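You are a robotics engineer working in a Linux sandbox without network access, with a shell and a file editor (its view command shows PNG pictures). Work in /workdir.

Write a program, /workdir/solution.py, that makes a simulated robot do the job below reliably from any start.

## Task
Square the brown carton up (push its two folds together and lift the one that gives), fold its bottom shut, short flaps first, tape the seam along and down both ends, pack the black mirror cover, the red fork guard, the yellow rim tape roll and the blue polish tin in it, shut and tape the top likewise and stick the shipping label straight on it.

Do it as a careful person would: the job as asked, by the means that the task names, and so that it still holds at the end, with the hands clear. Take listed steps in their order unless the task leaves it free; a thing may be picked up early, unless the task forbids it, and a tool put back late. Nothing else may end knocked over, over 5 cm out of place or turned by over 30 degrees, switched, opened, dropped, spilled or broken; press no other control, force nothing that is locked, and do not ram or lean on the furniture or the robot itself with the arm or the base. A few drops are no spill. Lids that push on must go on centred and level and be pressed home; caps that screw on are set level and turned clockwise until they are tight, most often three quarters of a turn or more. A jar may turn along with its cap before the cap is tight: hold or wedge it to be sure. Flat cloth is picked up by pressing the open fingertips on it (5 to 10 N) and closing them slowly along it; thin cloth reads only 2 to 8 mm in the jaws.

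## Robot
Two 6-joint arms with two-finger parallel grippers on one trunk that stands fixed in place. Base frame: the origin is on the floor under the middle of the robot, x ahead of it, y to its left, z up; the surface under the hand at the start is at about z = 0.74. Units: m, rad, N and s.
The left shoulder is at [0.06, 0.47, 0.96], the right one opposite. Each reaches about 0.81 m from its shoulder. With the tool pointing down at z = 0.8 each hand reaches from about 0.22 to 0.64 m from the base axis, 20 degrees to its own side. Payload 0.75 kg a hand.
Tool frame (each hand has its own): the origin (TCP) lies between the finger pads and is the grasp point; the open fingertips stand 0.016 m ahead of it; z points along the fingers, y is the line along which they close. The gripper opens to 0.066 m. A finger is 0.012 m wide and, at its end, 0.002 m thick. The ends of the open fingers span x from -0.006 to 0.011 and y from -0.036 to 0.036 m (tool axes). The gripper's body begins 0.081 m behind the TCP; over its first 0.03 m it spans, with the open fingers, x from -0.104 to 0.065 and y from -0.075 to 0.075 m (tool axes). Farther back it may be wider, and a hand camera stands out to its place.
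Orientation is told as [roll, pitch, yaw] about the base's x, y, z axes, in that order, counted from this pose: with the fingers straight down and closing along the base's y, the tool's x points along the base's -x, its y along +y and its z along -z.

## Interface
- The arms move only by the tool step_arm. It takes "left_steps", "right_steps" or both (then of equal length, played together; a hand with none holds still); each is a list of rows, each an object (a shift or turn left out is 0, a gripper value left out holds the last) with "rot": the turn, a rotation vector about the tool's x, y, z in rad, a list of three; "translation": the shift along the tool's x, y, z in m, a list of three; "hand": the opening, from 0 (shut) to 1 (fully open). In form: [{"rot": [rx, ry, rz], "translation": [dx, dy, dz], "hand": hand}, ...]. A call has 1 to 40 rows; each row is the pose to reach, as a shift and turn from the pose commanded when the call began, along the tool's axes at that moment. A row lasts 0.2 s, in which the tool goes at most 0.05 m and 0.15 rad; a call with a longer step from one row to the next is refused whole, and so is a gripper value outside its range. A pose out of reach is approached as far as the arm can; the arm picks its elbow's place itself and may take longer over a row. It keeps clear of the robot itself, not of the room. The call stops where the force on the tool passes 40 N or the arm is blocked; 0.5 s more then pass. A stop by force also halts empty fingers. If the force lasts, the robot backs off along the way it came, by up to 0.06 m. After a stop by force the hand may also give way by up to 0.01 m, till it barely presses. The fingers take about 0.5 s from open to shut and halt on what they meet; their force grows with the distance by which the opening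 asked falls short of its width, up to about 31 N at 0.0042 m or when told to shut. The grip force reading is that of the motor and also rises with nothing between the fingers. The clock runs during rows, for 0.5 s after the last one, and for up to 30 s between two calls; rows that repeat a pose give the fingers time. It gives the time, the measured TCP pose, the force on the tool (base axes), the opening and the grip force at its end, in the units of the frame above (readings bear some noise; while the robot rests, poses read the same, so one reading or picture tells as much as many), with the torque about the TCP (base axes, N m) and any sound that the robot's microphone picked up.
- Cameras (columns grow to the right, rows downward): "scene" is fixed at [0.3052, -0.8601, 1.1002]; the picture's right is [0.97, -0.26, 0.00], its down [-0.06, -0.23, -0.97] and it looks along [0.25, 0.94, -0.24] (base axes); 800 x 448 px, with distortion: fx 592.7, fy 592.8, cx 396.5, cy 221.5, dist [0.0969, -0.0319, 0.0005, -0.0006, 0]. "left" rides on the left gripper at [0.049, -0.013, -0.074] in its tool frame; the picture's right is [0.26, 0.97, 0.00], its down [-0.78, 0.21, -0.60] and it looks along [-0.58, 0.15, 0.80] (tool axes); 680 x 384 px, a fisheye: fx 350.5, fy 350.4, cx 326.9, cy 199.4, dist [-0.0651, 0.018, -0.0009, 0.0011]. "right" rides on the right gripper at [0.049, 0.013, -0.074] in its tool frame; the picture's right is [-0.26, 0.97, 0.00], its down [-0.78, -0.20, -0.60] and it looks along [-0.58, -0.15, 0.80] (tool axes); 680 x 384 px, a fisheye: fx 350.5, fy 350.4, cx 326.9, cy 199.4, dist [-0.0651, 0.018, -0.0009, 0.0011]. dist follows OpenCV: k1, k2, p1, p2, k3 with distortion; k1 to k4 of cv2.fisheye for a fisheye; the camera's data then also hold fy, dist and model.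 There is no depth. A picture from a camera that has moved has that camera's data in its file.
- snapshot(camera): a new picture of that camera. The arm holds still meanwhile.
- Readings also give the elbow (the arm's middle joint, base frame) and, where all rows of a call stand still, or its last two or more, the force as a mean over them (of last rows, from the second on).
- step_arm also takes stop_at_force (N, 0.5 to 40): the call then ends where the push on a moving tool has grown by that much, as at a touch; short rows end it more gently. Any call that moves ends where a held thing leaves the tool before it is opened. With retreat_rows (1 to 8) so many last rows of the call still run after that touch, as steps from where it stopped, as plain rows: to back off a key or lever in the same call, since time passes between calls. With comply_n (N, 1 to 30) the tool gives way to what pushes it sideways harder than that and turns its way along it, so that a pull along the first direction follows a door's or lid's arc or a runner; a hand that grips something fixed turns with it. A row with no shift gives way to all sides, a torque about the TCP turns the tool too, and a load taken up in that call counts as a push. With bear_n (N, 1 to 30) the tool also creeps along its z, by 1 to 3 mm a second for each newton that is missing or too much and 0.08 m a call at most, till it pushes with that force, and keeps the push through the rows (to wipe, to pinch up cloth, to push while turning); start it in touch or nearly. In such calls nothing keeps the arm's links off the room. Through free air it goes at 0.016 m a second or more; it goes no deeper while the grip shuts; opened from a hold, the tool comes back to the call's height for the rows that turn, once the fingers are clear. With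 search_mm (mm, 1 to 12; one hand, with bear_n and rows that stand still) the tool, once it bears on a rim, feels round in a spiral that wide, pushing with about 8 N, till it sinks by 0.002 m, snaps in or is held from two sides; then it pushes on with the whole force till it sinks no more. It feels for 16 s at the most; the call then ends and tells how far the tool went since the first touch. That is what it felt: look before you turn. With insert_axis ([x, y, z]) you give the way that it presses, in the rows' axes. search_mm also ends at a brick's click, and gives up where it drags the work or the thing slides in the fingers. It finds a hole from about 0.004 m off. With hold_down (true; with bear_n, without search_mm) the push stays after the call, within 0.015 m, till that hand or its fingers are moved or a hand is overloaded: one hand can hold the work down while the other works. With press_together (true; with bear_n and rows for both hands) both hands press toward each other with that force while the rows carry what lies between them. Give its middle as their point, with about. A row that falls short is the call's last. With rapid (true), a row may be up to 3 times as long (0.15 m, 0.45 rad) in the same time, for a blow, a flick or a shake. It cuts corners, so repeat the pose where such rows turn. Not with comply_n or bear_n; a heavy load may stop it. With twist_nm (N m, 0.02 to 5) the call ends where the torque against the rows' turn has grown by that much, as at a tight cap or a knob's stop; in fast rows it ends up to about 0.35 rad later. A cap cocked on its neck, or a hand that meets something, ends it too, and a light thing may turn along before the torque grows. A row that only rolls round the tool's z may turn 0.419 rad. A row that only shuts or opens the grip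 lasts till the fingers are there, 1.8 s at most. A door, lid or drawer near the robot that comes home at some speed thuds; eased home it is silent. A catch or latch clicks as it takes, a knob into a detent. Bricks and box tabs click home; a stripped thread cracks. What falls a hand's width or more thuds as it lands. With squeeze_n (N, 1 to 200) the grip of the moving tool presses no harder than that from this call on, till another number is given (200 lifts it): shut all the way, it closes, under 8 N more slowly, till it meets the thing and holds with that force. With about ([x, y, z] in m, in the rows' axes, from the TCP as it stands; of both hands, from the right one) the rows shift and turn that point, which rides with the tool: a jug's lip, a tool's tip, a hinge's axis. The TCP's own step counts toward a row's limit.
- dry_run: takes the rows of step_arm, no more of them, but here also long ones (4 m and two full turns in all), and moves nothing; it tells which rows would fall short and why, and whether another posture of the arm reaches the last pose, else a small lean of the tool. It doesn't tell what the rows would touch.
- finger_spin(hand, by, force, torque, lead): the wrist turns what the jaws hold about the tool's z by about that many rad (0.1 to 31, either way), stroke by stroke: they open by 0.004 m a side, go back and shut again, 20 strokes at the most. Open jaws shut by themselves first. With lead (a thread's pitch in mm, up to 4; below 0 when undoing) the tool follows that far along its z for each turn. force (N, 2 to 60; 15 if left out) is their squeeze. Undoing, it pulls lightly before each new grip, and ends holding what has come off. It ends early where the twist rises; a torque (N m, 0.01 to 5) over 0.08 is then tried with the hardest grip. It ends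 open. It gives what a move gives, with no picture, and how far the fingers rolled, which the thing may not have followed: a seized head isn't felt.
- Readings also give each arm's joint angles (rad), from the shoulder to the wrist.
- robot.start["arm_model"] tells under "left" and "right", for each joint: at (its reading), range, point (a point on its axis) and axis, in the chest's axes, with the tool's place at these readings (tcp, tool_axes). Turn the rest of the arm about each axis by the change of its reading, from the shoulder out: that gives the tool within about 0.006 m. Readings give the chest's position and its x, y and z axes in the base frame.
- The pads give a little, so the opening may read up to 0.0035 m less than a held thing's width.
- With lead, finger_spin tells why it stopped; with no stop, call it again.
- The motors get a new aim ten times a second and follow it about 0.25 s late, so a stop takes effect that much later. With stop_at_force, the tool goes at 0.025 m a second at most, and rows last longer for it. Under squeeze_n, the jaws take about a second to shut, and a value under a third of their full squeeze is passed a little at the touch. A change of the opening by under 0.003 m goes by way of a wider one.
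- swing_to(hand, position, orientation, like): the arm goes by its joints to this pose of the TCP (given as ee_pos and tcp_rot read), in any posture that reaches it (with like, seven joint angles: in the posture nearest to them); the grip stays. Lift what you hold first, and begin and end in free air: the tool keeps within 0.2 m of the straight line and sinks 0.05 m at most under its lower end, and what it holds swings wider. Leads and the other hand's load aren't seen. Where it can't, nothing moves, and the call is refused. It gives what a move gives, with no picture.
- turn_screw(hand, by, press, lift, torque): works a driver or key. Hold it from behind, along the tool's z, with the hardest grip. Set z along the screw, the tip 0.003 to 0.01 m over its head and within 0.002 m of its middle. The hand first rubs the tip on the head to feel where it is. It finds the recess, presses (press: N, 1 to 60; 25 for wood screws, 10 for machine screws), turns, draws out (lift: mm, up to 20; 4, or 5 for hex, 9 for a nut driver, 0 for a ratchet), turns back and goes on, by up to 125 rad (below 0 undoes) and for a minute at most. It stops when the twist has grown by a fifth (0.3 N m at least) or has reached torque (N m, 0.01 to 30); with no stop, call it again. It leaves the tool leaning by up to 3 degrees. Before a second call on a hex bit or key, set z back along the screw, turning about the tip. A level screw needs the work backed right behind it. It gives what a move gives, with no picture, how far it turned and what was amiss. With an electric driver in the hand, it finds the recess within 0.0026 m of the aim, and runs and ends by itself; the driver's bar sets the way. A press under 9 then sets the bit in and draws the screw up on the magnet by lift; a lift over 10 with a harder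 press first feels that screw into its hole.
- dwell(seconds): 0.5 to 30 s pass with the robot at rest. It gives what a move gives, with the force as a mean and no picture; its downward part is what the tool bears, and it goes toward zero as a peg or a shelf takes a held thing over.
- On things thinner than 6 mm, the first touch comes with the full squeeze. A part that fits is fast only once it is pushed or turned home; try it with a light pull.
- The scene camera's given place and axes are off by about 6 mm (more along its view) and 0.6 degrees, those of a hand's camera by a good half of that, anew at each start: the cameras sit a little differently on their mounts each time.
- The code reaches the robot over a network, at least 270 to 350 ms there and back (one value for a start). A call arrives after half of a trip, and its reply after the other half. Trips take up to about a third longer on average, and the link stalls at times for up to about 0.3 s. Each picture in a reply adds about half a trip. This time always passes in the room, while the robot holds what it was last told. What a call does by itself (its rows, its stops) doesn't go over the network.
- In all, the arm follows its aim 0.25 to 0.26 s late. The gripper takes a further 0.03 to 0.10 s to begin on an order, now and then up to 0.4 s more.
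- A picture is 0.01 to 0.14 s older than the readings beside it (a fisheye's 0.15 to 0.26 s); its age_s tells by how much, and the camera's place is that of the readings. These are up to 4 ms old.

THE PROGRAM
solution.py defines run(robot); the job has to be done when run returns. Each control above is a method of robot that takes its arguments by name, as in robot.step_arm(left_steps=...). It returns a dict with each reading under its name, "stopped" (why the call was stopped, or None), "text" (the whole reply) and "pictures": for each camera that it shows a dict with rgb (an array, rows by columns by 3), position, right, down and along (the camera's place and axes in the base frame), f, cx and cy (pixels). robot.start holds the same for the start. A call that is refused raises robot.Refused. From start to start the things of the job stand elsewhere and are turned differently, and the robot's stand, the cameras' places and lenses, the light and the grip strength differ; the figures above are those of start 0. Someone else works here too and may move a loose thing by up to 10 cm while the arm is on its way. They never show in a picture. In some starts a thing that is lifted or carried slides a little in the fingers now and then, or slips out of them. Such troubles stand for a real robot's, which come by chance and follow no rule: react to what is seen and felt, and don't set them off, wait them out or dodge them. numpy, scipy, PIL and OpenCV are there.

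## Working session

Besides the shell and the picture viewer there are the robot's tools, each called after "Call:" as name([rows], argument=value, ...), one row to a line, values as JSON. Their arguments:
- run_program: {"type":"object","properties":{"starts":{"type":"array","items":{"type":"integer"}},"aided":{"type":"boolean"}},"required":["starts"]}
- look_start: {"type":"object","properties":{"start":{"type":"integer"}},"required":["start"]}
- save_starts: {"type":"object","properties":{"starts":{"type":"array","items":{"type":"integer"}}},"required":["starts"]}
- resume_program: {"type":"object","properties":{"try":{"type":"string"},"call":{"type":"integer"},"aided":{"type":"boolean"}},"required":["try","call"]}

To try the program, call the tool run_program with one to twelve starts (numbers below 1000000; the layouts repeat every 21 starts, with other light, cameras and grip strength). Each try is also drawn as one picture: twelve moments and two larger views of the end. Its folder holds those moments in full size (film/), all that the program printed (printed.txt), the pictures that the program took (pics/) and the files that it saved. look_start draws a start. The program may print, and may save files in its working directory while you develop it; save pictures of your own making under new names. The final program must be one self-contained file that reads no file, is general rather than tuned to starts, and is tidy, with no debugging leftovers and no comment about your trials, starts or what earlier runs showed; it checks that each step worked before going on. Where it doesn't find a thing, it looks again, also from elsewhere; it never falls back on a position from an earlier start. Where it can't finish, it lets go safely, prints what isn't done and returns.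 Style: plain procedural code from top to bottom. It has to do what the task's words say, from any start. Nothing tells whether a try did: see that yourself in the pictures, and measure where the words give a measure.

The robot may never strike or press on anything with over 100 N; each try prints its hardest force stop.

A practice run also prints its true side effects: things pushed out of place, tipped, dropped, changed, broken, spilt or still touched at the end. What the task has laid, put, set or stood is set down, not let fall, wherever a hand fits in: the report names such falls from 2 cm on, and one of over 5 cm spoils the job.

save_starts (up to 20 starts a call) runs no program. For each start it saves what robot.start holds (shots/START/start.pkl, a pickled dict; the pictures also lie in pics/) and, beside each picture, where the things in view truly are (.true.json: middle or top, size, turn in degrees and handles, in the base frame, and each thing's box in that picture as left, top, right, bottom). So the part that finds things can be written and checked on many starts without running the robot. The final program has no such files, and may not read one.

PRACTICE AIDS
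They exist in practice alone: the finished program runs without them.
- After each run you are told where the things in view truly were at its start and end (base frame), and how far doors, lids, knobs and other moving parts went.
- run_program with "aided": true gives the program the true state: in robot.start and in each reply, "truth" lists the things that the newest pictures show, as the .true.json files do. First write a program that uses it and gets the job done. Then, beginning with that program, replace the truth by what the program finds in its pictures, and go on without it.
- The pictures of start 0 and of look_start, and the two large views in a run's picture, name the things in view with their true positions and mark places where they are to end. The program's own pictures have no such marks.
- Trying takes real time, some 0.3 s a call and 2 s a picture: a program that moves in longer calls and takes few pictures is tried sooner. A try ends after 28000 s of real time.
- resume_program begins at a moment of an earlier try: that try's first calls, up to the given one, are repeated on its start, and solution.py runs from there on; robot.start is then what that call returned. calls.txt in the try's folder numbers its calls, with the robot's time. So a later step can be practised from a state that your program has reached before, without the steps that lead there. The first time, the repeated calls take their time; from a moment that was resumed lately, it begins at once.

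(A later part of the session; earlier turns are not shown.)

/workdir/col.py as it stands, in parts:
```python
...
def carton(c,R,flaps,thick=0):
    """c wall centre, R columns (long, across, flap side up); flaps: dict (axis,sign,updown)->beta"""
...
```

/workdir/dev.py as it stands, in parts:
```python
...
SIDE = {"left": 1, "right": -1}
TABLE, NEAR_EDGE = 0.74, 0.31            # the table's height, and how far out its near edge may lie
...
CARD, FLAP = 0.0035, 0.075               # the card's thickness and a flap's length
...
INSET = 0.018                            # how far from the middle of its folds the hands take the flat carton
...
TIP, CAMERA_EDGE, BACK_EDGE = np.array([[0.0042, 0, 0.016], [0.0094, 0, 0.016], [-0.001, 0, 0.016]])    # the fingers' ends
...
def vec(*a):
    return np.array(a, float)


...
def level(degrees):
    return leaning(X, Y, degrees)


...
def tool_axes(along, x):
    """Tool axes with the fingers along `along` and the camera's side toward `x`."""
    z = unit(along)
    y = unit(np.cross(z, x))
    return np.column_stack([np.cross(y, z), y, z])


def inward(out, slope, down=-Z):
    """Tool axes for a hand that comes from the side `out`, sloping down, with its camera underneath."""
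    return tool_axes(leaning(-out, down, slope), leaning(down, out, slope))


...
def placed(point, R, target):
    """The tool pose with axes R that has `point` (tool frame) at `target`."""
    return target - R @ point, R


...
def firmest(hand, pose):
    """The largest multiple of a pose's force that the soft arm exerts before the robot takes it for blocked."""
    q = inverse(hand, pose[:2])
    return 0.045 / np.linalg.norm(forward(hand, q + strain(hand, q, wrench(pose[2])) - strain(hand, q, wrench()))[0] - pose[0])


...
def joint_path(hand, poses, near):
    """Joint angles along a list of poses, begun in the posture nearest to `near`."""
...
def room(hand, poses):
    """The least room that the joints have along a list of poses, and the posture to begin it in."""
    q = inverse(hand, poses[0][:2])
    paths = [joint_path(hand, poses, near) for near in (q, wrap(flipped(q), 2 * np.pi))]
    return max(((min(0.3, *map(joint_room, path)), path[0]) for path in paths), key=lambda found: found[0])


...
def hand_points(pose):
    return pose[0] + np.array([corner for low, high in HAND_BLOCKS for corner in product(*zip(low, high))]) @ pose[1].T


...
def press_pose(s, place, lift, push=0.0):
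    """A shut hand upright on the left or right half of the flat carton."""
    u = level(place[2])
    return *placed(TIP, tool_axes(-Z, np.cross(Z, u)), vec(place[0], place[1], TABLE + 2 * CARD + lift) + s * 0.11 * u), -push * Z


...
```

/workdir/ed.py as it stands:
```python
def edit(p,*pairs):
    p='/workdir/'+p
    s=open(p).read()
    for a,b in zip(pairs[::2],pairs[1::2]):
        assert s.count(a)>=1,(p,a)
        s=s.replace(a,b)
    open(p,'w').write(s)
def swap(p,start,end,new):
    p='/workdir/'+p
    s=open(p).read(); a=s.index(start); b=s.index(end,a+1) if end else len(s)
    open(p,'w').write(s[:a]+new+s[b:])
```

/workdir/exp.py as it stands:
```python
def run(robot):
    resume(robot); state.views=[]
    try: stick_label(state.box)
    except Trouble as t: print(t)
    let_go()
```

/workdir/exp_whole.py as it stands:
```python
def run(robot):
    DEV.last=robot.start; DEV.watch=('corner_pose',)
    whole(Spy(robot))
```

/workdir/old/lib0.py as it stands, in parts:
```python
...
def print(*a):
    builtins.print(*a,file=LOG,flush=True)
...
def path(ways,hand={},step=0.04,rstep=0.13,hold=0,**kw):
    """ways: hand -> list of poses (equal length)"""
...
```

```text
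truly, at the end (base frame, m): brown carton middle [0.389, 0.041, 0.792], turned -24.0 degrees; shipping label middle [0.345, -0.058, 0.845], turned -115.0 degrees; red tape gun middle [0.364, -0.272, 0.769], turned 10.0 degrees; red tail lamp middle [0.391, -0.604, 0.76], turned -90.0 degrees; red tail lens middle [0.233, -0.615, 0.752], turned -90.0 degrees; red lamp lead middle [0.324, -0.658, 0.761]; lead board middle [0.417, -0.642, 0.749], turned -90.0 degrees; green lamp lead middle [0.454, -0.658, 0.761]; green indicator lamp middle [0.521, -0.604, 0.76], turned -90.0 degrees; red plug middle [0.391, -0.709, 0.764], turned -90.0 degrees; brown carton back wall middle [0.332, -0.102, 0.792], turned to 92.6 degrees (shut 90.0, open 0.0); orange indicator lens middle [0.233, -0.715, 0.754], turned -90.0 degrees; brown carton back top flap middle [0.348, -0.067, 0.843], turned to 90.3 degrees (shut 90.0, open 0.0); brown carton right top flap middle [0.423, -0.06, 0.839], turned to 90.0 degrees (shut 90.0, open 0.0)
truly, parts that move: brown carton back bottom flap turns from 90 (shut) to 0 (open) degrees: 0 at the start, -68.9 to 90.3 on the way, 90 at the end; brown carton right bottom flap turns from 90 (shut) to 0 (open) degrees: -0 at the start, -0 to 141.3 on the way, 89.7 at the end; brown carton back wall turns from 90 (shut) to 0 (open) degrees: 178 at the start, 45.1 to 178 on the way, 92.6 at the end; brown carton right wall turns from 90 (shut) to 0 (open) degrees: 2 at the start, 2 to 134.9 on the way, 87.4 at the end; brown carton front bottom flap turns from 90 (shut) to 0 (open) degrees: 0 at the start, -68.6 to 90.3 on the way, 90 at the end; brown carton left bottom flap turns from 90 (shut) to 0 (open) degrees: 0 at the start, 0 to 146.8 on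 the way, 89.7 at the end; brown carton back top flap turns from 90 (shut) to 0 (open) degrees: 0 at the start, -69 to 90.3 on the way, 90.3 at the end; brown carton right top flap turns from 90 (shut) to 0 (open) degrees: -0 at the start, -0 to 147.1 on the way, 90 at the end

start 109: the program ran to its end; ended at 1000 s after 421 calls; force stops 0; side effects: none; picture: runs/077_start109/film.png
truly, at the start (base frame, m): brown carton middle [0.43, 0.095, 0.742], turned -90.0 degrees; black mirror cover middle [0.505, 0.273, 0.755], turned 5.0 degrees; brown carton inside top [0.385, 0.095, 0.818], turned -90.0 degrees; red fork guard middle [0.355, 0.411, 0.753], turned -27.0 degrees; yellow rim tape roll middle [0.632, 0.066, 0.75], turned 138.0 degrees; blue polish tin middle [0.604, 0.199, 0.754], turned -99.0 degrees; shipping label middle [0.585, -0.235, 0.815], turned -90.0 degrees; brown carton back bottom flap middle [0.341, -0.055, 0.751], turned to 0.0 degrees (shut 90.0, open 0.0); brown carton right bottom flap middle [0.345, -0.085, 0.744], turned to -0.0 degrees (shut 90.0, open 0.0); brown carton back wall middle [0.43, -0.055, 0.751], turned to 178.0 degrees (shut 90.0, open 0.0); brown carton left wall middle [0.43, 0.125, 0.748], turned to 2.0 degrees (shut 90.0, open 0.0); brown carton right wall middle [0.43, -0.085, 0.744], turned to 2.0 degrees (shut 90.0, open 0.0); brown carton left top flap middle [0.515, 0.125, 0.748], turned to 0.0 degrees (shut 90.0, open 0.0); brown carton front bottom flap middle [0.341, 0.095, 0.742], turned to 0.0 degrees (shut 90.0, open 0.0); brown carton left bottom flap middle [0.345, 0.125, 0.748], turned to 0.0 degrees (shut 90.0, open 0.0); brown carton front top flap middle [0.519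, 0.095, 0.742], turned to 0.0 degrees (shut 90.0, open 0.0)
truly, at the end (base frame, m): brown carton middle [0.391, 0.041, 0.792], turned -22.0 degrees; shipping label middle [0.349, -0.058, 0.845], turned -114.0 degrees; red tape gun middle [0.413, -0.325, 0.769], turned 9.0 degrees; red tail lens middle [0.283, -0.665, 0.752], turned -90.0 degrees; red lamp lead middle [0.374, -0.708, 0.761]; brown carton back wall middle [0.338, -0.104, 0.792], turned to 91.7 degrees (shut 90.0, open 0.0); brown carton back top flap middle [0.352, -0.068, 0.843], turned to 90.3 degrees (shut 90.0, open 0.0); lead board middle [0.467, -0.692, 0.749], turned -90.0 degrees; brown carton right top flap middle [0.428, -0.058, 0.839], turned to 90.7 degrees (shut 90.0, open 0.0); orange indicator lens middle [0.283, -0.765, 0.754], turned -90.0 degrees
truly, parts that move: brown carton back bottom flap turns from 90 (shut) to 0 (open) degrees: 0 at the start, -68.1 to 90.3 on the way, 90 at the end; brown carton right bottom flap turns from 90 (shut) to 0 (open) degrees: -0 at the start, -0 to 141.5 on the way, 89.7 at the end; brown carton back wall turns from 90 (shut) to 0 (open) degrees: 178 at the start, 45.7 to 178 on the way, 91.7 at the end; brown carton left wall turns from 90 (shut) to 0 (open) degrees: 2 at the start, 2 to 134.3 on the way, 88.3 at the end; brown carton right wall turns from 90 (shut) to 0 (open) degrees: 2 at the start, 2 to 134.3 on the way, 88.3 at the end; brown carton left top flap turns from 90 (shut) to 0 (open) degrees: 0 at the start, 0 to 141.4 on the way, 90 at the end; brown carton front bottom flap turns from 90 (shut) to 0 (open) degrees: 0 at the start, -68.8 to 90.3 on the way, 90 at the end; brown carton left bottom flap turns from 90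 (shut) to 0 (open) degrees: 0 at the start, 0 to 150.1 on the way, 89.7 at the end

start 110: the program ran to its end; ended at 1098 s after 450 calls; force stops 0; side effects: none; picture: runs/077_start110/film.png
truly, at the start (base frame, m): brown carton middle [0.314, 0.093, 0.742], turned -91.0 degrees; black mirror cover middle [0.288, 0.297, 0.755], turned -59.0 degrees; brown carton inside top [0.27, 0.094, 0.818], turned -91.0 degrees; red fork guard middle [0.497, 0.375, 0.753], turned 151.0 degrees; yellow rim tape roll middle [0.523, 0.058, 0.75], turned -84.0 degrees; blue polish tin middle [0.463, 0.49, 0.754], turned 11.0 degrees; shipping label middle [0.56, -0.274, 0.815], turned -100.0 degrees; red tail lamp middle [0.391, -0.654, 0.76], turned -90.0 degrees; lead board middle [0.417, -0.692, 0.749], turned -90.0 degrees; green lamp lead middle [0.454, -0.708, 0.761]; red lamp lead middle [0.324, -0.708, 0.761]; green indicator lamp middle [0.521, -0.654, 0.76], turned -90.0 degrees; red plug middle [0.391, -0.759, 0.764], turned -90.0 degrees; red tail lens middle [0.233, -0.665, 0.752], turned -90.0 degrees; orange indicator lens middle [0.233, -0.765, 0.754], turned -90.0 degrees; red tape gun middle [0.353, -0.297, 0.769], turned 14.0 degrees
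truly, at the end (base frame, m): brown carton middle [0.372, 0.019, 0.792], turned -28.0 degrees; shipping label middle [0.32, -0.074, 0.845], turned -119.0 degrees; red tape gun middle [0.353, -0.3, 0.769], turned 13.0 degrees; red tail lamp middle [0.391, -0.654, 0.76], turned -90.0 degrees; red tail lens middle [0.233, -0.665, 0.752], turned -90.0 degrees; brown carton back top flap middle [0.322, -0.085, 0.843], turned to 90.3 degrees (shut 90.0, open 0.0); brown carton back wall middle [0.304, -0.119, 0.792], turned to 91.7 degrees (shut 90.0, open 0.0); red lamp lead middle [0.324, -0.708, 0.761]; brown carton right top flap middle [0.399, -0.083, 0.839], turned to 90.3 degrees (shut 90.0, open 0.0); lead board middle [0.417, -0.692, 0.749], turned -90.0 degrees; label feeder middle [0.588, -0.278, 0.777], turned -101.0 degrees; green indicator lamp middle [0.521, -0.654, 0.76], turned -90.0 degrees; green lamp lead middle [0.454, -0.708, 0.761]; brown carton right wall middle [0.433, -0.1, 0.792], turned to 88.3 degrees (shut 90.0, open 0.0); red plug middle [0.391, -0.759, 0.764], turned -90.0 degrees; orange indicator lens middle [0.233, -0.765, 0.754], turned -90.0 degrees
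truly, parts that move: brown carton left wall turns from 90 (shut) to 0 (open) degrees: 2 at the start, 2 to 135 on the way, 88.3 at the end; brown carton left top flap turns from 90 (shut) to 0 (open) degrees: 0 at the start, 0 to 140.3 on the way, 90 at the end; brown carton left bottom flap turns from 90 (shut) to 0 (open) degrees: 0 at the start, 0 to 147.4 on the way, 89.7 at the end; brown carton right wall turns from 90 (shut) to 0 (open) degrees: 2 at the start, 2 to 135 on the way, 88.3 at the end; brown carton front top flap turns from 90 (shut) to 0 (open) degrees: 0 at the start, -68.9 to 90.3 on the way, 90.3 at the end; brown carton front bottom flap turns from 90 (shut) to 0 (open) degrees: 0 at the start, -69 to 90.3 on the way, 90 at the end; brown carton back top flap turns from 90 (shut) to 0 (open) degrees: 0 at the start, -68.8 to 90.3 on the way, 90.3 at the end; brown carton back wall turns from 90 (shut) to 0 (open) degrees: 178 at the start, 45 to 178 on the way, 91.7 at the end

start 111: the program ran to its end; ended at 1059 s after 430 calls; force stops 0; side effects: none; picture: runs/077_start111/film.png
truly, at the start (base frame, m): brown carton middle [0.447, 0.105, 0.742], turned -88.0 degrees; black mirror cover middle [0.383, 0.372, 0.755], turned 114.0 degrees; brown carton inside top [0.402, 0.103, 0.818], turned -88.0 degrees; red fork guard middle [0.524, 0.42, 0.753], turned 157.0 degrees; yellow rim tape roll middle [0.654, 0.414, 0.75], turned 48.0 degrees; blue polish tin middle [0.567, 0.31, 0.754], turned 28.0 degrees; shipping label middle [0.673, -0.23, 0.815], turned -87.0 degrees; brown carton back bottom flap middle [0.363, -0.048, 0.751], turned to 0.0 degrees (shut 90.0, open 0.0); brown carton right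 bottom flap middle [0.368, -0.078, 0.744], turned to -0.0 degrees (shut 90.0, open 0.0); brown carton front bottom flap middle [0.358, 0.102, 0.742], turned to 0.0 degrees (shut 90.0, open 0.0); brown carton left bottom flap middle [0.361, 0.132, 0.748], turned to 0.0 degrees (shut 90.0, open 0.0); brown carton back wall middle [0.452, -0.045, 0.751], turned to 178.0 degrees (shut 90.0, open 0.0); brown carton right wall middle [0.453, -0.075, 0.744], turned to 2.0 degrees (shut 90.0, open 0.0); brown carton left wall middle [0.446, 0.135, 0.748], turned to 2.0 degrees (shut 90.0, open 0.0); brown carton back top flap middle [0.541, -0.042, 0.751], turned to 0.0 degrees (shut 90.0, open 0.0); brown carton right top flap middle [0.538, -0.072, 0.744], turned to -0.0 degrees (shut 90.0, open 0.0)
truly, at the end (base frame, m): brown carton middle [0.401, 0.043, 0.792], turned -25.0 degrees; shipping label middle [0.352, -0.053, 0.845], turned -115.0 degrees; red tape gun middle [0.449, -0.292, 0.769], turned -4.0 degrees; red tail lens middle [0.283, -0.665, 0.752], turned -90.0 degrees; red lamp lead middle [0.374, -0.708, 0.761]; brown carton back wall middle [0.34, -0.098, 0.792], turned to 91.3 degrees (shut 90.0, open 0.0); brown carton back top flap middle [0.356, -0.064, 0.843], turned to 90.3 degrees (shut 90.0, open 0.0); lead board middle [0.467, -0.692, 0.749], turned -90.0 degrees; orange indicator lens middle [0.283, -0.765, 0.754], turned -90.0 degrees; brown carton right top flap middle [0.433, -0.057, 0.839], turned to 90.2 degrees (shut 90.0, open 0.0); green lamp lead middle [0.504, -0.708, 0.761]
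truly, parts that move: brown carton back bottom flap turns from 90 (shut) to 0 (open) degrees: 0 at the start, -68.6 to 90.3 on the way, 90 at the end; brown carton right bottom flap turns from 90 (shut) to 0 (open) degrees: -0 at the start, -0 to 141.7 on the way, 89.7 at the end; brown carton front bottom flap turns from 90 (shut) to 0 (open) degrees: 0 at the start, -68.3 to 90.4 on the way, 90 at the end; brown carton left bottom flap turns from 90 (shut) to 0 (open) degrees: 0 at the start, 0 to 150.5 on the way, 89.7 at the end; brown carton back wall turns from 90 (shut) to 0 (open) degrees: 178 at the start, 45 to 178 on the way, 91.3 at the end; brown carton right wall turns from 90 (shut) to 0 (open) degrees: 2 at the start, 2 to 135 on the way, 88.7 at the end; brown carton left wall turns from 90 (shut) to 0 (open) degrees: 2 at the start, 2 to 135 on the way, 88.7 at the end; brown carton back top flap turns from 90 (shut) to 0 (open) degrees: 0 at the start, -68.9 to 90.3 on the way, 90.3 at the end

start 112: the program ran to its end; ended at 1020 s after 421 calls; force stops 0; side effects: none; picture: runs/077_start112/film.png
truly, at the start (base frame, m): brown carton middle [0.384, 0.068, 0.742], turned -93.0 degrees; black mirror cover middle [0.372, 0.258, 0.755], turned -28.0 degrees; brown carton inside top [0.34, 0.07, 0.818], turned -93.0 degrees; red fork guard middle [0.601, 0.461, 0.753], turned -139.0 degrees; yellow rim tape roll middle [0.288, 0.433, 0.75], turned 161.0 degrees; blue polish tin middle [0.515, 0.294, 0.754], turned -144.0 degrees; shipping label middle [0.617, -0.238, 0.815], turned -116.0 degrees; brown carton back bottom flap middle [0.287, -0.077, 0.751], turned to 0.0 degrees (shut 90.0, open 0.0); brown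 carton right bottom flap middle [0.289, -0.107, 0.744], turned to -0.0 degrees (shut 90.0, open 0.0); brown carton front bottom flap middle [0.296, 0.073, 0.742], turned to 0.0 degrees (shut 90.0, open 0.0); brown carton back wall middle [0.376, -0.082, 0.751], turned to 178.0 degrees (shut 90.0, open 0.0); brown carton left bottom flap middle [0.301, 0.103, 0.748], turned to 0.0 degrees (shut 90.0, open 0.0); brown carton right wall middle [0.374, -0.112, 0.744], turned to 2.0 degrees (shut 90.0, open 0.0); brown carton left wall middle [0.386, 0.098, 0.748], turned to 2.0 degrees (shut 90.0, open 0.0); brown carton back top flap middle [0.464, -0.087, 0.751], turned to 0.0 degrees (shut 90.0, open 0.0); brown carton right top flap middle [0.459, -0.117, 0.744], turned to -0.0 degrees (shut 90.0, open 0.0)
truly, at the end (base frame, m): brown carton middle [0.392, 0.038, 0.792], turned -22.0 degrees; shipping label middle [0.347, -0.066, 0.845], turned -113.0 degrees; red tape gun middle [0.407, -0.336, 0.769], turned 9.0 degrees; red tail lens middle [0.283, -0.665, 0.752], turned -90.0 degrees; red tail lamp middle [0.441, -0.654, 0.76], turned -90.0 degrees; brown carton back wall middle [0.338, -0.106, 0.792], turned to 91.4 degrees (shut 90.0, open 0.0); brown carton back top flap middle [0.352, -0.07, 0.843], turned to 90.3 degrees (shut 90.0, open 0.0); red lamp lead middle [0.374, -0.708, 0.761]; lead board middle [0.467, -0.692, 0.749], turned -90.0 degrees; brown carton right top flap middle [0.428, -0.06, 0.839], turned to 90.0 degrees (shut 90.0, open 0.0); orange indicator lens middle [0.283, -0.765, 0.754], turned -90.0 degrees
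truly, parts that move: brown carton back bottom flap turns from 90 (shut) to 0 (open) degrees: 0 at the start, -68.1 to 90.3 on the way, 90 at the end; brown carton right bottom flap turns from 90 (shut) to 0 (open) degrees: -0 at the start, -0 to 140 on the way, 89.7 at the end; brown carton front bottom flap turns from 90 (shut) to 0 (open) degrees: 0 at the start, -67.9 to 90.3 on the way, 90 at the end; brown carton back wall turns from 90 (shut) to 0 (open) degrees: 178 at the start, 45 to 178 on the way, 91.4 at the end; brown carton left bottom flap turns from 90 (shut) to 0 (open) degrees: 0 at the start, 0 to 148.8 on the way, 89.7 at the end; brown carton right wall turns from 90 (shut) to 0 (open) degrees: 2 at the start, 2 to 135 on the way, 88.6 at the end; brown carton left wall turns from 90 (shut) to 0 (open) degrees: 2 at the start, 2 to 135 on the way, 88.6 at the end; brown carton back top flap turns from 90 (shut) to 0 (open) degrees: 0 at the start, -68.7 to 90.3 on the way, 90.3 at the end

start 113: the program ran to its end; ended at 713 s after 419 calls; force stops 0; side effects: none; picture: runs/077_start113/film.png
truly, at the start (base frame, m): brown carton middle [0.49, 0.053, 0.742], turned -123.0 degrees; black mirror cover middle [0.343, 0.343, 0.755], turned -13.0 degrees; brown carton inside top [0.453, 0.078, 0.818], turned -123.0 degrees; red fork guard middle [0.377, 0.476, 0.753], turned -70.0 degrees; yellow rim tape roll middle [0.591, 0.287, 0.75], turned -38.0 degrees; blue polish tin middle [0.481, 0.355, 0.754], turned 43.0 degrees; shipping label middle [0.673, -0.221, 0.815], turned -116.0 degrees; brown carton back bottom flap middle [0.334, -0.024, 0.751], turned to 0.0 degrees (shut 90.0, open 0.0); brown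 carton right bottom flap middle [0.321, -0.051, 0.744], turned to -0.0 degrees (shut 90.0, open 0.0); brown carton back wall middle [0.408, -0.072, 0.751], turned to 178.0 degrees (shut 90.0, open 0.0); brown carton right wall middle [0.392, -0.098, 0.744], turned to 2.0 degrees (shut 90.0, open 0.0); brown carton back top flap middle [0.483, -0.121, 0.751], turned to 0.0 degrees (shut 90.0, open 0.0); brown carton right top flap middle [0.463, -0.144, 0.744], turned to -0.0 degrees (shut 90.0, open 0.0); brown carton front bottom flap middle [0.416, 0.102, 0.742], turned to 0.0 degrees (shut 90.0, open 0.0); brown carton left bottom flap middle [0.435, 0.125, 0.748], turned to 0.0 degrees (shut 90.0, open 0.0); brown carton left wall middle [0.507, 0.079, 0.748], turned to 2.0 degrees (shut 90.0, open 0.0)
truly, at the end (base frame, m): black mirror cover middle [0.343, 0.343, 0.755], turned -13.0 degrees; brown carton inside top [0.463, 0.076, 0.818], turned -126.0 degrees; red fork guard middle [0.377, 0.476, 0.753], turned -70.0 degrees; yellow rim tape roll middle [0.591, 0.287, 0.75], turned -38.0 degrees; blue polish tin middle [0.481, 0.355, 0.754], turned 43.0 degrees; shipping label middle [0.673, -0.221, 0.815], turned -116.0 degrees; red tape gun middle [0.439, -0.335, 0.769], turned -5.0 degrees; red tail lens middle [0.283, -0.665, 0.752], turned -90.0 degrees; red tail lamp middle [0.441, -0.654, 0.76], turned -90.0 degrees; red lamp lead middle [0.375, -0.708, 0.761]; brown carton right top flap middle [0.461, -0.146, 0.744], turned to 0.0 degrees (shut 90.0, open 0.0); lead board middle [0.467, -0.692, 0.749], turned -90.0 degrees; brown carton right wall middle [0.392, -0.095, 0.744], turned to 2.0 degrees (shut 90.0, open 0.0); brown carton left bottom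 flap middle [0.449, 0.124, 0.748], turned to -0.3 degrees (shut 90.0, open 0.0); orange indicator lens middle [0.283, -0.765, 0.754], turned -90.0 degrees; brown carton back top flap middle [0.482, -0.124, 0.751], turned to 0.0 degrees (shut 90.0, open 0.0)
truly, parts that move: brown carton back bottom flap turns from 90 (shut) to 0 (open) degrees: 0 at the start, -0.2 to 0 on the way, -0.2 at the end; brown carton right bottom flap turns from 90 (shut) to 0 (open) degrees: -0 at the start, -0 to 0.6 on the way, 0.6 at the end; brown carton back wall turns from 90 (shut) to 0 (open) degrees: 178 at the start, 177.4 to 178 on the way, 178 at the end; brown carton right wall turns from 90 (shut) to 0 (open) degrees: 2 at the start, 2 to 2.6 on the way, 2 at the end; brown carton back top flap turns from 90 (shut) to 0 (open) degrees: 0 at the start, 0 to 0 on the way, 0 at the end; brown carton right top flap turns from 90 (shut) to 0 (open) degrees: -0 at the start, -0 to -0 on the way, 0 at the end; brown carton front bottom flap turns from 90 (shut) to 0 (open) degrees: 0 at the start, 0 to 0.7 on the way, 0.6 at the end; brown carton left bottom flap turns from 90 (shut) to 0 (open) degrees: 0 at the start, -0.3 to 0 on the way, -0.3 at the end
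Stopped: the carton could not be opened and stood up. Not done: squaring up, folding the bottom, taping the bottom, packing, folding the top, taping the top, labelling.

start 114: the program ran to its end; ended at 1017 s after 426 calls; force stops 0; side effects: none; picture: runs/077_start114/film.png
truly, at the start (base frame, m): brown carton middle [0.483, 0.118, 0.742], turned -102.0 degrees; black mirror cover middle [0.297, 0.239, 0.755], turned 155.0 degrees; brown carton inside top [0.44, 0.127, 0.818], turned -102.0 degrees; red fork guard middle [0.407, 0.431, 0.753], turned -61.0 degrees; yellow rim tape roll middle [0.465, 0.293, 0.75], turned 30.0 degrees; blue polish tin middle [0.556, 0.282, 0.754], turned 104.0 degrees; shipping label middle [0.621, -0.235, 0.815], turned -85.0 degrees; brown carton left bottom flap middle [0.406, 0.165, 0.748], turned to 0.0 degrees (shut 90.0, open 0.0); brown carton back bottom flap middle [0.366, -0.01, 0.751], turned to 0.0 degrees (shut 90.0, open 0.0); brown carton left wall middle [0.489, 0.148, 0.748], turned to 2.0 degrees (shut 90.0, open 0.0); brown carton front bottom flap middle [0.396, 0.136, 0.742], turned to 0.0 degrees (shut 90.0, open 0.0); brown carton back wall middle [0.453, -0.029, 0.751], turned to 178.0 degrees (shut 90.0, open 0.0); brown carton left top flap middle [0.573, 0.13, 0.748], turned to 0.0 degrees (shut 90.0, open 0.0); brown carton front top flap middle [0.57, 0.1, 0.742], turned to 0.0 degrees (shut 90.0, open 0.0); brown carton back top flap middle [0.54, -0.047, 0.751], turned to 0.0 degrees (shut 90.0, open 0.0); red tape gun middle [0.382, -0.307, 0.769], turned 25.0 degrees
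truly, at the end (base frame, m): brown carton middle [0.389, 0.046, 0.792], turned -24.0 degrees; shipping label middle [0.347, -0.054, 0.845], turned -115.0 degrees; red tape gun middle [0.398, -0.308, 0.769], turned 11.0 degrees; red tail lamp middle [0.391, -0.654, 0.76], turned -90.0 degrees; red tail lens middle [0.233, -0.665, 0.752], turned -90.0 degrees; red lamp lead middle [0.324, -0.708, 0.761]; brown carton back wall middle [0.333, -0.097, 0.792], turned to 92.5 degrees (shut 90.0, open 0.0); brown carton back top flap middle [0.348, -0.062, 0.843], turned to 90.2 degrees (shut 90.0, open 0.0); lead board middle [0.417, -0.692, 0.749], turned -90.0 degrees; green indicator lamp middle [0.521, -0.654, 0.76], turned -90.0 degrees; green lamp lead middle [0.454, -0.708, 0.761]; brown carton right top flap middle [0.423, -0.055, 0.839], turned to 90.0 degrees (shut 90.0, open 0.0); red plug middle [0.391, -0.759, 0.764], turned -90.0 degrees; orange indicator lens middle [0.233, -0.765, 0.754], turned -90.0 degrees
truly, parts that move: brown carton left bottom flap turns from 90 (shut) to 0 (open) degrees: 0 at the start, 0 to 147.2 on the way, 89.7 at the end; brown carton back bottom flap turns from 90 (shut) to 0 (open) degrees: 0 at the start, -67.9 to 90.3 on the way, 90 at the end; brown carton left wall turns from 90 (shut) to 0 (open) degrees: 2 at the start, 2 to 133.3 on the way, 87.5 at the end; brown carton front bottom flap turns from 90 (shut) to 0 (open) degrees: 0 at the start, -68.2 to 90.3 on the way, 90 at the end; brown carton back wall turns from 90 (shut) to 0 (open) degrees: 178 at the start, 46.7 to 178 on the way, 92.5 at the end; brown carton left top flap turns from 90 (shut) to 0 (open) degrees: 0 at the start, 0 to 141.5 on the way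, 90 at the end; brown carton front top flap turns from 90 (shut) to 0 (open) degrees: 0 at the start, -68.3 to 90.3 on the way, 90.3 at the end; brown carton back top flap turns from 90 (shut) to 0 (open) degrees: 0 at the start, -67.5 to 90.3 on the way, 90.2 at the end

start 115: the program ran to its end; ended at 1041 s after 438 calls; force stops 0; side effects: none; picture: runs/077_start115/film.png
truly, at the start (base frame, m): brown carton middle [0.28, 0.09, 0.742], turned -92.0 degrees; black mirror cover middle [0.605, 0.302, 0.755], turned 92.0 degrees; brown carton inside top [0.236, 0.091, 0.818], turned -92.0 degrees; red fork guard middle [0.392, 0.352, 0.753], turned 111.0 degrees; yellow rim tape roll middle [0.509, 0.228, 0.75], turned 40.0 degrees; blue polish tin middle [0.557, 0.44, 0.754], turned -116.0 degrees; shipping label middle [0.561, -0.272, 0.815], turned -87.0 degrees; brown carton back top flap middle [0.364, -0.063, 0.751], turned to 0.0 degrees (shut 90.0, open 0.0); brown carton back wall middle [0.276, -0.06, 0.751], turned to 178.0 degrees (shut 90.0, open 0.0); brown carton front top flap middle [0.369, 0.087, 0.742], turned to 0.0 degrees (shut 90.0, open 0.0); brown carton back bottom flap middle [0.187, -0.057, 0.751], turned to 0.0 degrees (shut 90.0, open 0.0); brown carton left top flap middle [0.366, 0.117, 0.748], turned to 0.0 degrees (shut 90.0, open 0.0); brown carton left wall middle [0.281, 0.12, 0.748], turned to 2.0 degrees (shut 90.0, open 0.0); brown carton front bottom flap middle [0.191, 0.093, 0.742], turned to 0.0 degrees (shut 90.0, open 0.0); red tape gun middle [0.356, -0.287, 0.769], turned 7.0 degrees; brown carton left bottom flap middle [0.196, 0.123, 0.748], turned to 0.0 degrees (shut 90.0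, open 0.0)
truly, at the end (base frame, m): brown carton middle [0.391, 0.051, 0.792], turned -24.0 degrees; shipping label middle [0.346, -0.043, 0.845], turned -114.0 degrees; red tape gun middle [0.367, -0.29, 0.769], turned 6.0 degrees; red tail lamp middle [0.391, -0.654, 0.76], turned -90.0 degrees; red tail lens middle [0.233, -0.665, 0.752], turned -90.0 degrees; red lamp lead middle [0.324, -0.708, 0.761]; lead board middle [0.417, -0.692, 0.749], turned -90.0 degrees; brown carton back wall middle [0.336, -0.093, 0.792], turned to 92.6 degrees (shut 90.0, open 0.0); brown carton back top flap middle [0.351, -0.058, 0.843], turned to 90.3 degrees (shut 90.0, open 0.0); label feeder middle [0.589, -0.27, 0.777], turned -88.0 degrees; green indicator lamp middle [0.521, -0.654, 0.76], turned -90.0 degrees; green lamp lead middle [0.454, -0.708, 0.761]; red plug middle [0.391, -0.759, 0.764], turned -90.0 degrees; brown carton right top flap middle [0.426, -0.05, 0.839], turned to 90.0 degrees (shut 90.0, open 0.0); orange indicator lens middle [0.233, -0.765, 0.754], turned -90.0 degrees
truly, parts that move: brown carton back top flap turns from 90 (shut) to 0 (open) degrees: 0 at the start, -69.2 to 90.3 on the way, 90.3 at the end; brown carton back wall turns from 90 (shut) to 0 (open) degrees: 178 at the start, 45.9 to 178 on the way, 92.6 at the end; brown carton front top flap turns from 90 (shut) to 0 (open) degrees: 0 at the start, -69.2 to 90.3 on the way, 90.3 at the end; brown carton back bottom flap turns from 90 (shut) to 0 (open) degrees: 0 at the start, -68.4 to 90.3 on the way, 90 at the end; brown carton left top flap turns from 90 (shut) to 0 (open) degrees: 0 at the start, 0 to 141.7 on the way, 90 at the end; brown carton left wall turns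 from 90 (shut) to 0 (open) degrees: 2 at the start, 2 to 134.1 on the way, 87.4 at the end; brown carton front bottom flap turns from 90 (shut) to 0 (open) degrees: 0 at the start, -69.7 to 90.3 on the way, 90 at the end; brown carton left bottom flap turns from 90 (shut) to 0 (open) degrees: 0 at the start, 0 to 147.6 on the way, 89.7 at the end

start 116: the program ran to its end; ended at 1012 s after 422 calls; force stops 0; side effects: none; picture: runs/077_start116/film.png
truly, at the start (base frame, m): brown carton middle [0.299, 0.18, 0.742], turned -89.0 degrees; black mirror cover middle [0.553, 0.352, 0.755], turned 3.0 degrees; brown carton inside top [0.254, 0.179, 0.818], turned -89.0 degrees; red fork guard middle [0.315, 0.454, 0.753], turned 25.0 degrees; yellow rim tape roll middle [0.623, 0.435, 0.75], turned -134.0 degrees; blue polish tin middle [0.534, 0.205, 0.754], turned -145.0 degrees; shipping label middle [0.588, -0.156, 0.815], turned -86.0 degrees; brown carton back wall middle [0.301, 0.03, 0.751], turned to 178.0 degrees (shut 90.0, open 0.0); brown carton back bottom flap middle [0.212, 0.029, 0.751], turned to 0.0 degrees (shut 90.0, open 0.0); brown carton back top flap middle [0.39, 0.031, 0.751], turned to 0.0 degrees (shut 90.0, open 0.0); brown carton front bottom flap middle [0.21, 0.179, 0.742], turned to 0.0 degrees (shut 90.0, open 0.0); brown carton left wall middle [0.299, 0.21, 0.748], turned to 2.0 degrees (shut 90.0, open 0.0); brown carton front top flap middle [0.388, 0.181, 0.742], turned to 0.0 degrees (shut 90.0, open 0.0); brown carton left bottom flap middle [0.214, 0.209, 0.748], turned to 0.0 degrees (shut 90.0, open 0.0); brown carton left top flap middle [0.384, 0.211, 0.748], turned to 0.0 degrees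 (shut 90.0, open 0.0); red tape gun middle [0.376, -0.252, 0.769], turned 6.0 degrees
truly, at the end (base frame, m): brown carton middle [0.383, 0.042, 0.792], turned -21.0 degrees; shipping label middle [0.343, -0.061, 0.845], turned -111.0 degrees; red tail lamp middle [0.391, -0.554, 0.76], turned -90.0 degrees; red tail lens middle [0.233, -0.565, 0.752], turned -90.0 degrees; red lamp lead middle [0.324, -0.608, 0.761]; red tape gun middle [0.375, -0.255, 0.769], turned 5.0 degrees; lead board middle [0.417, -0.592, 0.749], turned -90.0 degrees; green lamp lead middle [0.454, -0.608, 0.761]; red plug middle [0.391, -0.659, 0.764], turned -90.0 degrees; orange indicator lens middle [0.233, -0.665, 0.754], turned -90.0 degrees; green indicator lamp middle [0.521, -0.554, 0.76], turned -90.0 degrees; brown carton back wall middle [0.332, -0.102, 0.792], turned to 91.8 degrees (shut 90.0, open 0.0); brown carton back top flap middle [0.346, -0.067, 0.843], turned to 90.3 degrees (shut 90.0, open 0.0); green plug middle [0.521, -0.659, 0.764], turned -90.0 degrees; brown carton right top flap middle [0.421, -0.056, 0.839], turned to 90.4 degrees (shut 90.0, open 0.0)
truly, parts that move: brown carton back wall turns from 90 (shut) to 0 (open) degrees: 178 at the start, 45 to 178 on the way, 91.8 at the end; brown carton back bottom flap turns from 90 (shut) to 0 (open) degrees: 0 at the start, -68.9 to 90.3 on the way, 90 at the end; brown carton back top flap turns from 90 (shut) to 0 (open) degrees: 0 at the start, -68.4 to 90.3 on the way, 90.3 at the end; brown carton front bottom flap turns from 90 (shut) to 0 (open) degrees: 0 at the start, -69 to 90.3 on the way, 90 at the end; brown carton left wall turns from 90 (shut) to 0 (open) degrees: 2 at the start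, 2 to 135 on the way, 88.2 at the end; brown carton front top flap turns from 90 (shut) to 0 (open) degrees: 0 at the start, -69.3 to 90.3 on the way, 90.3 at the end; brown carton left bottom flap turns from 90 (shut) to 0 (open) degrees: 0 at the start, 0 to 149.6 on the way, 89.7 at the end; brown carton left top flap turns from 90 (shut) to 0 (open) degrees: 0 at the start, 0 to 141.6 on the way, 90 at the end
```

```bash
cd /workdir; cp solution.py old/final_077.py; sed -n 34,60p runs/077_start113/calls.txt; cat > tmp/t21.py <<'E'
import sys; sys.path.insert(0,'.')
from dev import *
for place in ([0.449,-0.01,57,2],[0.437,-0.013,105,2],[0.281,0.015,88,2],[0.3,0.105,91,2],[0.47,0.045,78,2]):
  place=np.array(place); goal=vec(0.37,0.04,90)
  for h,s in SIDE.items():
    poses=[press_pose(s,place,0.1),press_pose(s,place,0),press_pose(s,goal,0)]
    r,q=room(h,poses); P=np.array(joint_path(h,poses,q)); print(place,h,'%.2f'%r,P[0].round(2),P[-1].round(2), 'firm %.1f'%firmest(h,press_pose(s,place,0,1)))
E
python3 tmp/t21.py
```

```text
34 59.1 s snapshot
35 63.1 s step_arm
36 68.9 s swing_to
37 70.2 s step_arm
38 72.2 s swing_to
39 73.8 s step_arm
40 75.6 s step_arm
41 77.2 s step_arm
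42 79.3 s step_arm
43 81.0 s step_arm
44 82.9 s swing_to
45 84.4 s step_arm
46 86.8 s swing_to
47 88.6 s step_arm
48 89.1 s snapshot
49 89.6 s snapshot
50 93.0 s swing_to
51 94.6 s step_arm
52 97.0 s swing_to
53 98.7 s step_arm
54 100.5 s step_arm
55 102.6 s step_arm
56 104.7 s step_arm
57 106.5 s step_arm
58 108.4 s swing_to
59 109.9 s step_arm
60 111.2 s step_arm
[ 0.449 -0.01  57.     2.   ] left -0.13 [0.71 1.2  0.2  0.   1.74 0.14] [0.79 0.64 1.67 0.   0.83 0.79] firm 19.9
[ 0.449 -0.01  57.     2.   ] right 0.30 [0.83 0.59 1.37 0.   1.18 1.41] [0.9  0.8  1.34 0.   1.   0.9 ] firm 26.7
[  0.437  -0.013 105.      2.   ] left 0.30 [0.82 0.66 1.24 0.   1.24 1.08] [0.79 0.64 1.67 0.   0.83 0.79] firm 25.0
[  0.437  -0.013 105.      2.   ] right 0.29 [0.71 0.76 1.06 0.   1.32 0.45] [0.9  0.8  1.34 0.   1.   0.9 ] firm 23.2
[ 0.281  0.015 88.     2.   ] left 0.30 [0.99 0.35 1.77 0.   1.01 0.95] [0.79 0.64 1.67 0.   0.83 0.79] firm 35.1
[ 0.281  0.015 88.     2.   ] right 0.30 [1.04 0.41 1.68 0.   1.05 1.07] [0.9  0.8  1.34 0.   1.   0.9 ] firm 32.5
[ 0.3    0.105 91.     2.   ] left 0.30 [0.81 0.18 2.04 0.   0.92 0.83] [0.79 0.64 1.67 0.   0.83 0.79] firm 44.7
[ 0.3    0.105 91.     2.   ] right 0.30 [1.08 0.7  1.16 0.   1.27 1.07] [0.9  0.8  1.34 0.   1.   0.9 ] firm 24.2
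[ 0.47   0.045 78.     2.   ] left 0.28 [0.63 0.76 1.06 0.   1.32 0.42] [0.79 0.64 1.67 0.   0.83 0.79] firm 23.2
[ 0.47   0.045 78.     2.   ] right 0.19 [0.8  0.87 0.85 0.   1.42 1.01] [0.9  0.8  1.34 0.   1.   0.9 ] firm 21.7
```

View /workdir/runs/077_start113/film.png

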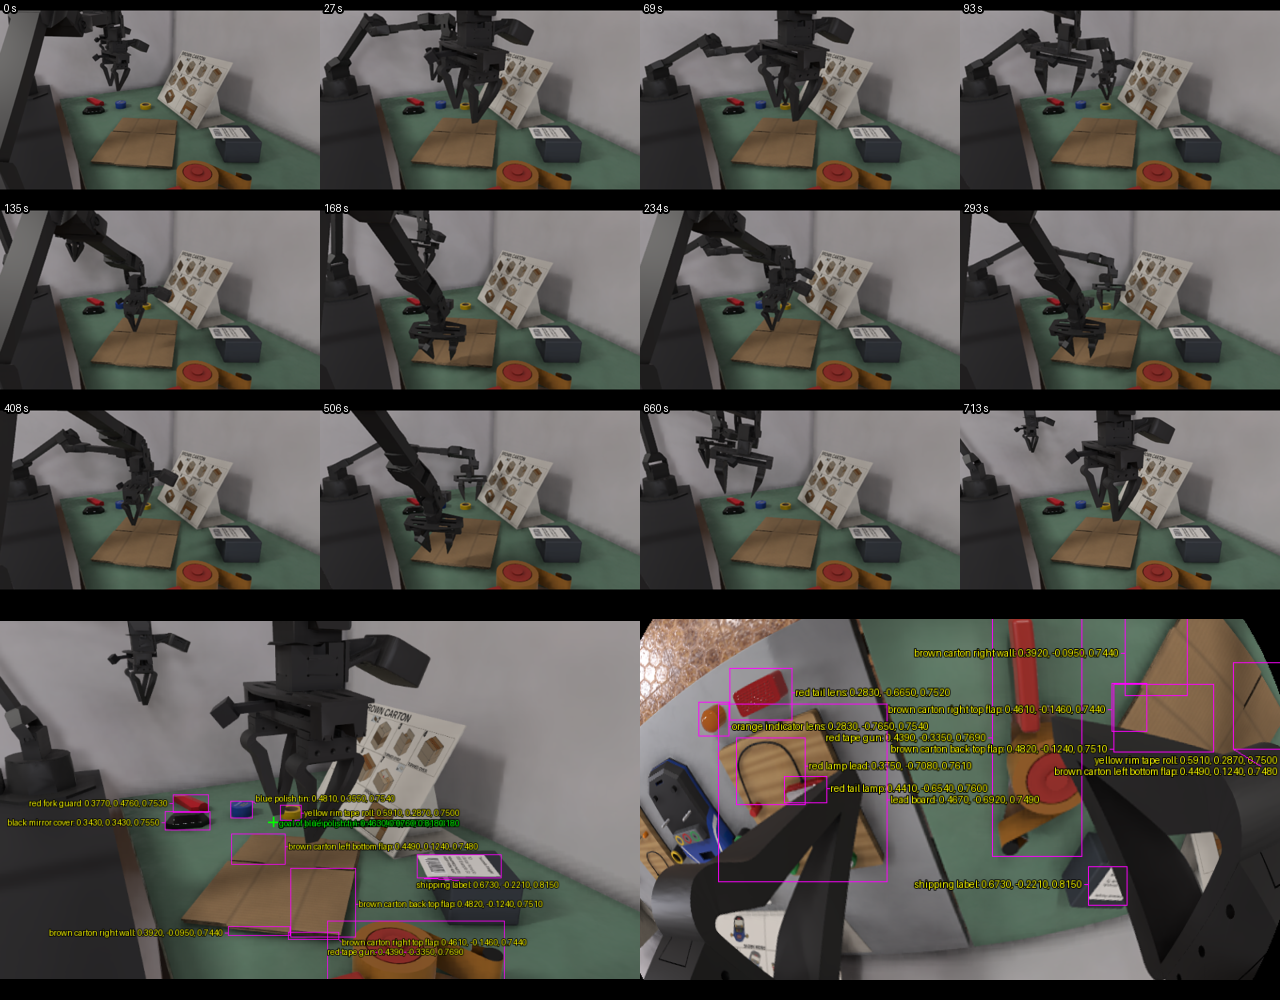

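```bash
cd /workdir && python3 - <<'E'
from ed import *
edit('src/d_steps.py','''    """A shut hand upright on the left or right half of the flat carton."""
    u = level(place[2])
    return *placed(TIP, tool_axes(-Z, np.cross(Z, u)), vec(place[0], place[1], TABLE + 2 * CARD + lift) + s * 0.11 * u), -push * Z
''','''    """A shut hand on the left or right half of the flat carton, leaning toward its shoulder."""
    point = vec(place[0], place[1], TABLE + 2 * CARD + lift) + s * 0.11 * level(place[2]) + INSET * level(place[2] + 90)
    return *placed(CAMERA_EDGE, inward(level(place[2] + 90 - 35 * s), 74), point), -push * Z
''')
E
cp exp_whole.py exp.py; ./mk; cat > tmp/t21.py <<'E'
import sys; sys.path.insert(0,'.')
from dev import *
for place in ([0.449,-0.01,57,2],[0.437,-0.013,105,2],[0.281,0.015,88,2],[0.3,0.105,91,2],[0.47,0.045,78,2],[0.45,0.057,109,2],[0.52,0.05,60,2],[0.5,0.05,120,2]):
  place=np.array(place); goal=vec(0.37,0.04,90)
  for h,s in SIDE.items():
    poses=[press_pose(s,place,0.1),press_pose(s,place,0),press_pose(s,goal,0)]
    r,q=room(h,poses); P=np.array(joint_path(h,poses,q)); print(place,h,'%.2f'%r,P[0].round(2),P[-1].round(2), 'firm %.1f'%firmest(h,press_pose(s,place,0,1)), hand_points(poses[1])[:,0].min().round(3),hand_points(poses[1])[:,0].max().round(3))
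E
python3 tmp/t21.py
```

```text
[ 0.449 -0.01  57.     2.   ] left 0.30 [ 0.67  0.73  1.14  0.16  1.04 -0.58] [ 0.86  0.51  1.96 -0.17  0.4   0.4 ] firm 19.1 0.402 0.574
[ 0.449 -0.01  57.     2.   ] right 0.30 [ 0.96  0.49  1.57 -0.28  0.93  1.07] [ 0.98  0.65  1.67 -0.19  0.56  0.51] firm 25.1 0.28 0.462
[  0.437  -0.013 105.      2.   ] left 0.30 [ 0.91  0.5   1.55 -0.19  0.86  0.67] [ 0.86  0.51  1.96 -0.17  0.4   0.4 ] firm 23.3 0.292 0.482
[  0.437  -0.013 105.      2.   ] right 0.30 [ 0.71  0.52  1.51  0.06  0.84 -0.19] [ 0.98  0.65  1.67 -0.19  0.56  0.51] firm 21.9 0.352 0.523
[ 0.281  0.015 88.     2.   ] left 0.30 [ 1.08  0.2   2.03 -0.19  0.66  0.57] [ 0.86  0.51  1.96 -0.17  0.4   0.4 ] firm 32.2 0.172 0.352
[ 0.281  0.015 88.     2.   ] right 0.30 [ 1.15  0.28  1.92 -0.23  0.72  0.73] [ 0.98  0.65  1.67 -0.19  0.56  0.51] firm 30.1 0.163 0.346
[ 0.3    0.105 91.     2.   ] left 0.30 [ 0.91  0.02  2.28 -0.16  0.57  0.43] [ 0.86  0.51  1.96 -0.17  0.4   0.4 ] firm 40.3 0.184 0.366
[ 0.3    0.105 91.     2.   ] right 0.30 [ 1.17  0.53  1.5  -0.19  0.88  0.65] [ 0.98  0.65  1.67 -0.19  0.56  0.51] firm 22.6 0.189 0.369
[ 0.47   0.045 78.     2.   ] left 0.30 [ 0.63  0.52  1.5   0.07  0.84 -0.23] [ 0.86  0.51  1.96 -0.17  0.4   0.4 ] firm 21.9 0.38 0.553
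[ 0.47   0.045 78.     2.   ] right 0.30 [ 0.88  0.64  1.29 -0.16  0.96  0.55] [ 0.98  0.65  1.67 -0.19  0.56  0.51] firm 20.2 0.331 0.52
[  0.45    0.057 109.      2.   ] left 0.30 [ 0.81  0.37  1.77 -0.2   0.77  0.65] [ 0.86  0.51  1.96 -0.17  0.4   0.4 ] firm 26.6 0.299 0.488
[  0.45    0.057 109.      2.   ] right 0.30 [ 0.78  0.74  1.12  0.05  1.01 -0.18] [ 0.98  0.65  1.67 -0.19  0.56  0.51] firm 18.4 0.373 0.545
[ 0.52  0.05 60.    2.  ] left 0.24 [ 0.51  0.8   1.    0.18  1.12 -0.68] [ 0.86  0.51  1.96 -0.17  0.4   0.4 ] firm 18.4 0.466 0.639
[ 0.52  0.05 60.    2.  ] right 0.25 [ 0.9   0.79  1.02 -0.22  1.15  0.89] [ 0.98  0.65  1.67 -0.19  0.56  0.51] firm 19.0 0.354 0.539
[  0.5    0.05 120.     2.  ] left 0.30 [ 0.8   0.49  1.57 -0.24  0.89  0.84] [ 0.86  0.51  1.96 -0.17  0.4   0.4 ] firm 24.1 0.334 0.519
[  0.5    0.05 120.     2.  ] right 0.04 [ 0.68  1.04  0.54  0.13  1.31 -0.47] [ 0.98  0.65  1.67 -0.19  0.56  0.51] firm 16.4 0.446 0.619
```

```bash
cd /workdir && python3 - <<'E'
from ed import *
edit('src/d_steps.py','''    """A shut hand on the left or right half of the flat carton, leaning toward its shoulder."""
    point = vec(place[0], place[1], TABLE + 2 * CARD + lift) + s * 0.11 * level(place[2]) + INSET * level(place[2] + 90)
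    return *placed(CAMERA_EDGE, inward(level(place[2] + 90 - 35 * s), 74), point), -push * Z
''','''    """A shut hand on the left or right half of the flat carton, leaning toward its shoulder where that is far."""
    point = vec(place[0], place[1], TABLE + 2 * CARD + lift) + s * 0.11 * level(place[2])
    return *placed(CAMERA_EDGE, inward(level(place[2] + 90 - 25 * s), np.interp(point[0], [0.36, 0.52], [88, 70])), point), -push * Z
''')
E
./mk; python3 tmp/t21.py
```

```text
[ 0.449 -0.01  57.     2.   ] left 0.28 [ 0.68  0.75  1.11  0.13  0.98 -0.39] [ 0.8   0.63  1.7  -0.03  0.77  0.39] firm 17.8 0.411 0.585
[ 0.449 -0.01  57.     2.   ] right 0.30 [ 0.86  0.57  1.41 -0.09  1.12  1.03] [ 0.91  0.79  1.37 -0.03  0.93  0.5 ] firm 25.9 0.32 0.503
[  0.437  -0.013 105.      2.   ] left 0.30 [ 0.85  0.61  1.34 -0.09  1.09  0.71] [ 0.8   0.63  1.7  -0.03  0.77  0.39] firm 23.8 0.334 0.518
[  0.437  -0.013 105.      2.   ] right 0.30 [ 0.71  0.59  1.38 -0.    0.93  0.02] [ 0.91  0.79  1.37 -0.03  0.93  0.5 ] firm 21.1 0.375 0.552
[ 0.281  0.015 88.     2.   ] left 0.30 [ 0.99  0.35  1.78 -0.02  0.98  0.53] [ 0.8   0.63  1.7  -0.03  0.77  0.39] firm 33.9 0.218 0.402
[ 0.281  0.015 88.     2.   ] right 0.30 [ 1.04  0.41  1.68 -0.02  1.03  0.65] [ 0.91  0.79  1.37 -0.03  0.93  0.5 ] firm 31.5 0.211 0.396
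[ 0.3    0.105 91.     2.   ] left 0.30 [ 0.82  0.18  2.04 -0.02  0.89  0.41] [ 0.8   0.63  1.7  -0.03  0.77  0.39] firm 42.8 0.231 0.416
[ 0.3    0.105 91.     2.   ] right 0.30 [ 1.09  0.7   1.17 -0.02  1.24  0.64] [ 0.91  0.79  1.37 -0.03  0.93  0.5 ] firm 23.6 0.235 0.419
[ 0.47   0.045 78.     2.   ] left 0.30 [ 0.63  0.56  1.44  0.01  0.84 -0.02] [ 0.8   0.63  1.7  -0.03  0.77  0.39] firm 20.7 0.395 0.576
[ 0.47   0.045 78.     2.   ] right 0.30 [ 0.85  0.73  1.12 -0.13  1.13  0.67] [ 0.91  0.79  1.37 -0.03  0.93  0.5 ] firm 20.2 0.364 0.548
[  0.45    0.057 109.      2.   ] left 0.30 [ 0.74  0.46  1.59 -0.1   0.97  0.69] [ 0.8   0.63  1.7  -0.03  0.77  0.39] firm 27.0 0.34 0.522
[  0.45    0.057 109.      2.   ] right 0.24 [ 0.78  0.8   1.   -0.    1.06  0.02] [ 0.91  0.79  1.37 -0.03  0.93  0.5 ] firm 17.7 0.391 0.566
[ 0.52  0.05 60.    2.  ] left 0.23 [ 0.52  0.81  1.    0.17  1.02 -0.51] [ 0.8   0.63  1.7  -0.03  0.77  0.39] firm 17.2 0.475 0.649
[ 0.52  0.05 60.    2.  ] right 0.19 [ 0.87  0.86  0.89 -0.21  1.26  1.01] [ 0.91  0.79  1.37 -0.03  0.93  0.5 ] firm 19.1 0.379 0.559
[  0.5    0.05 120.     2.  ] left 0.30 [ 0.75  0.55  1.45 -0.18  1.01  0.92] [ 0.8   0.63  1.7  -0.03  0.77  0.39] firm 24.3 0.365 0.545
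[  0.5    0.05 120.     2.  ] right 0.03 [ 0.68  1.05  0.54  0.1   1.22 -0.3 ] [ 0.91  0.79  1.37 -0.03  0.93  0.5 ] firm 15.4 0.455 0.629
```

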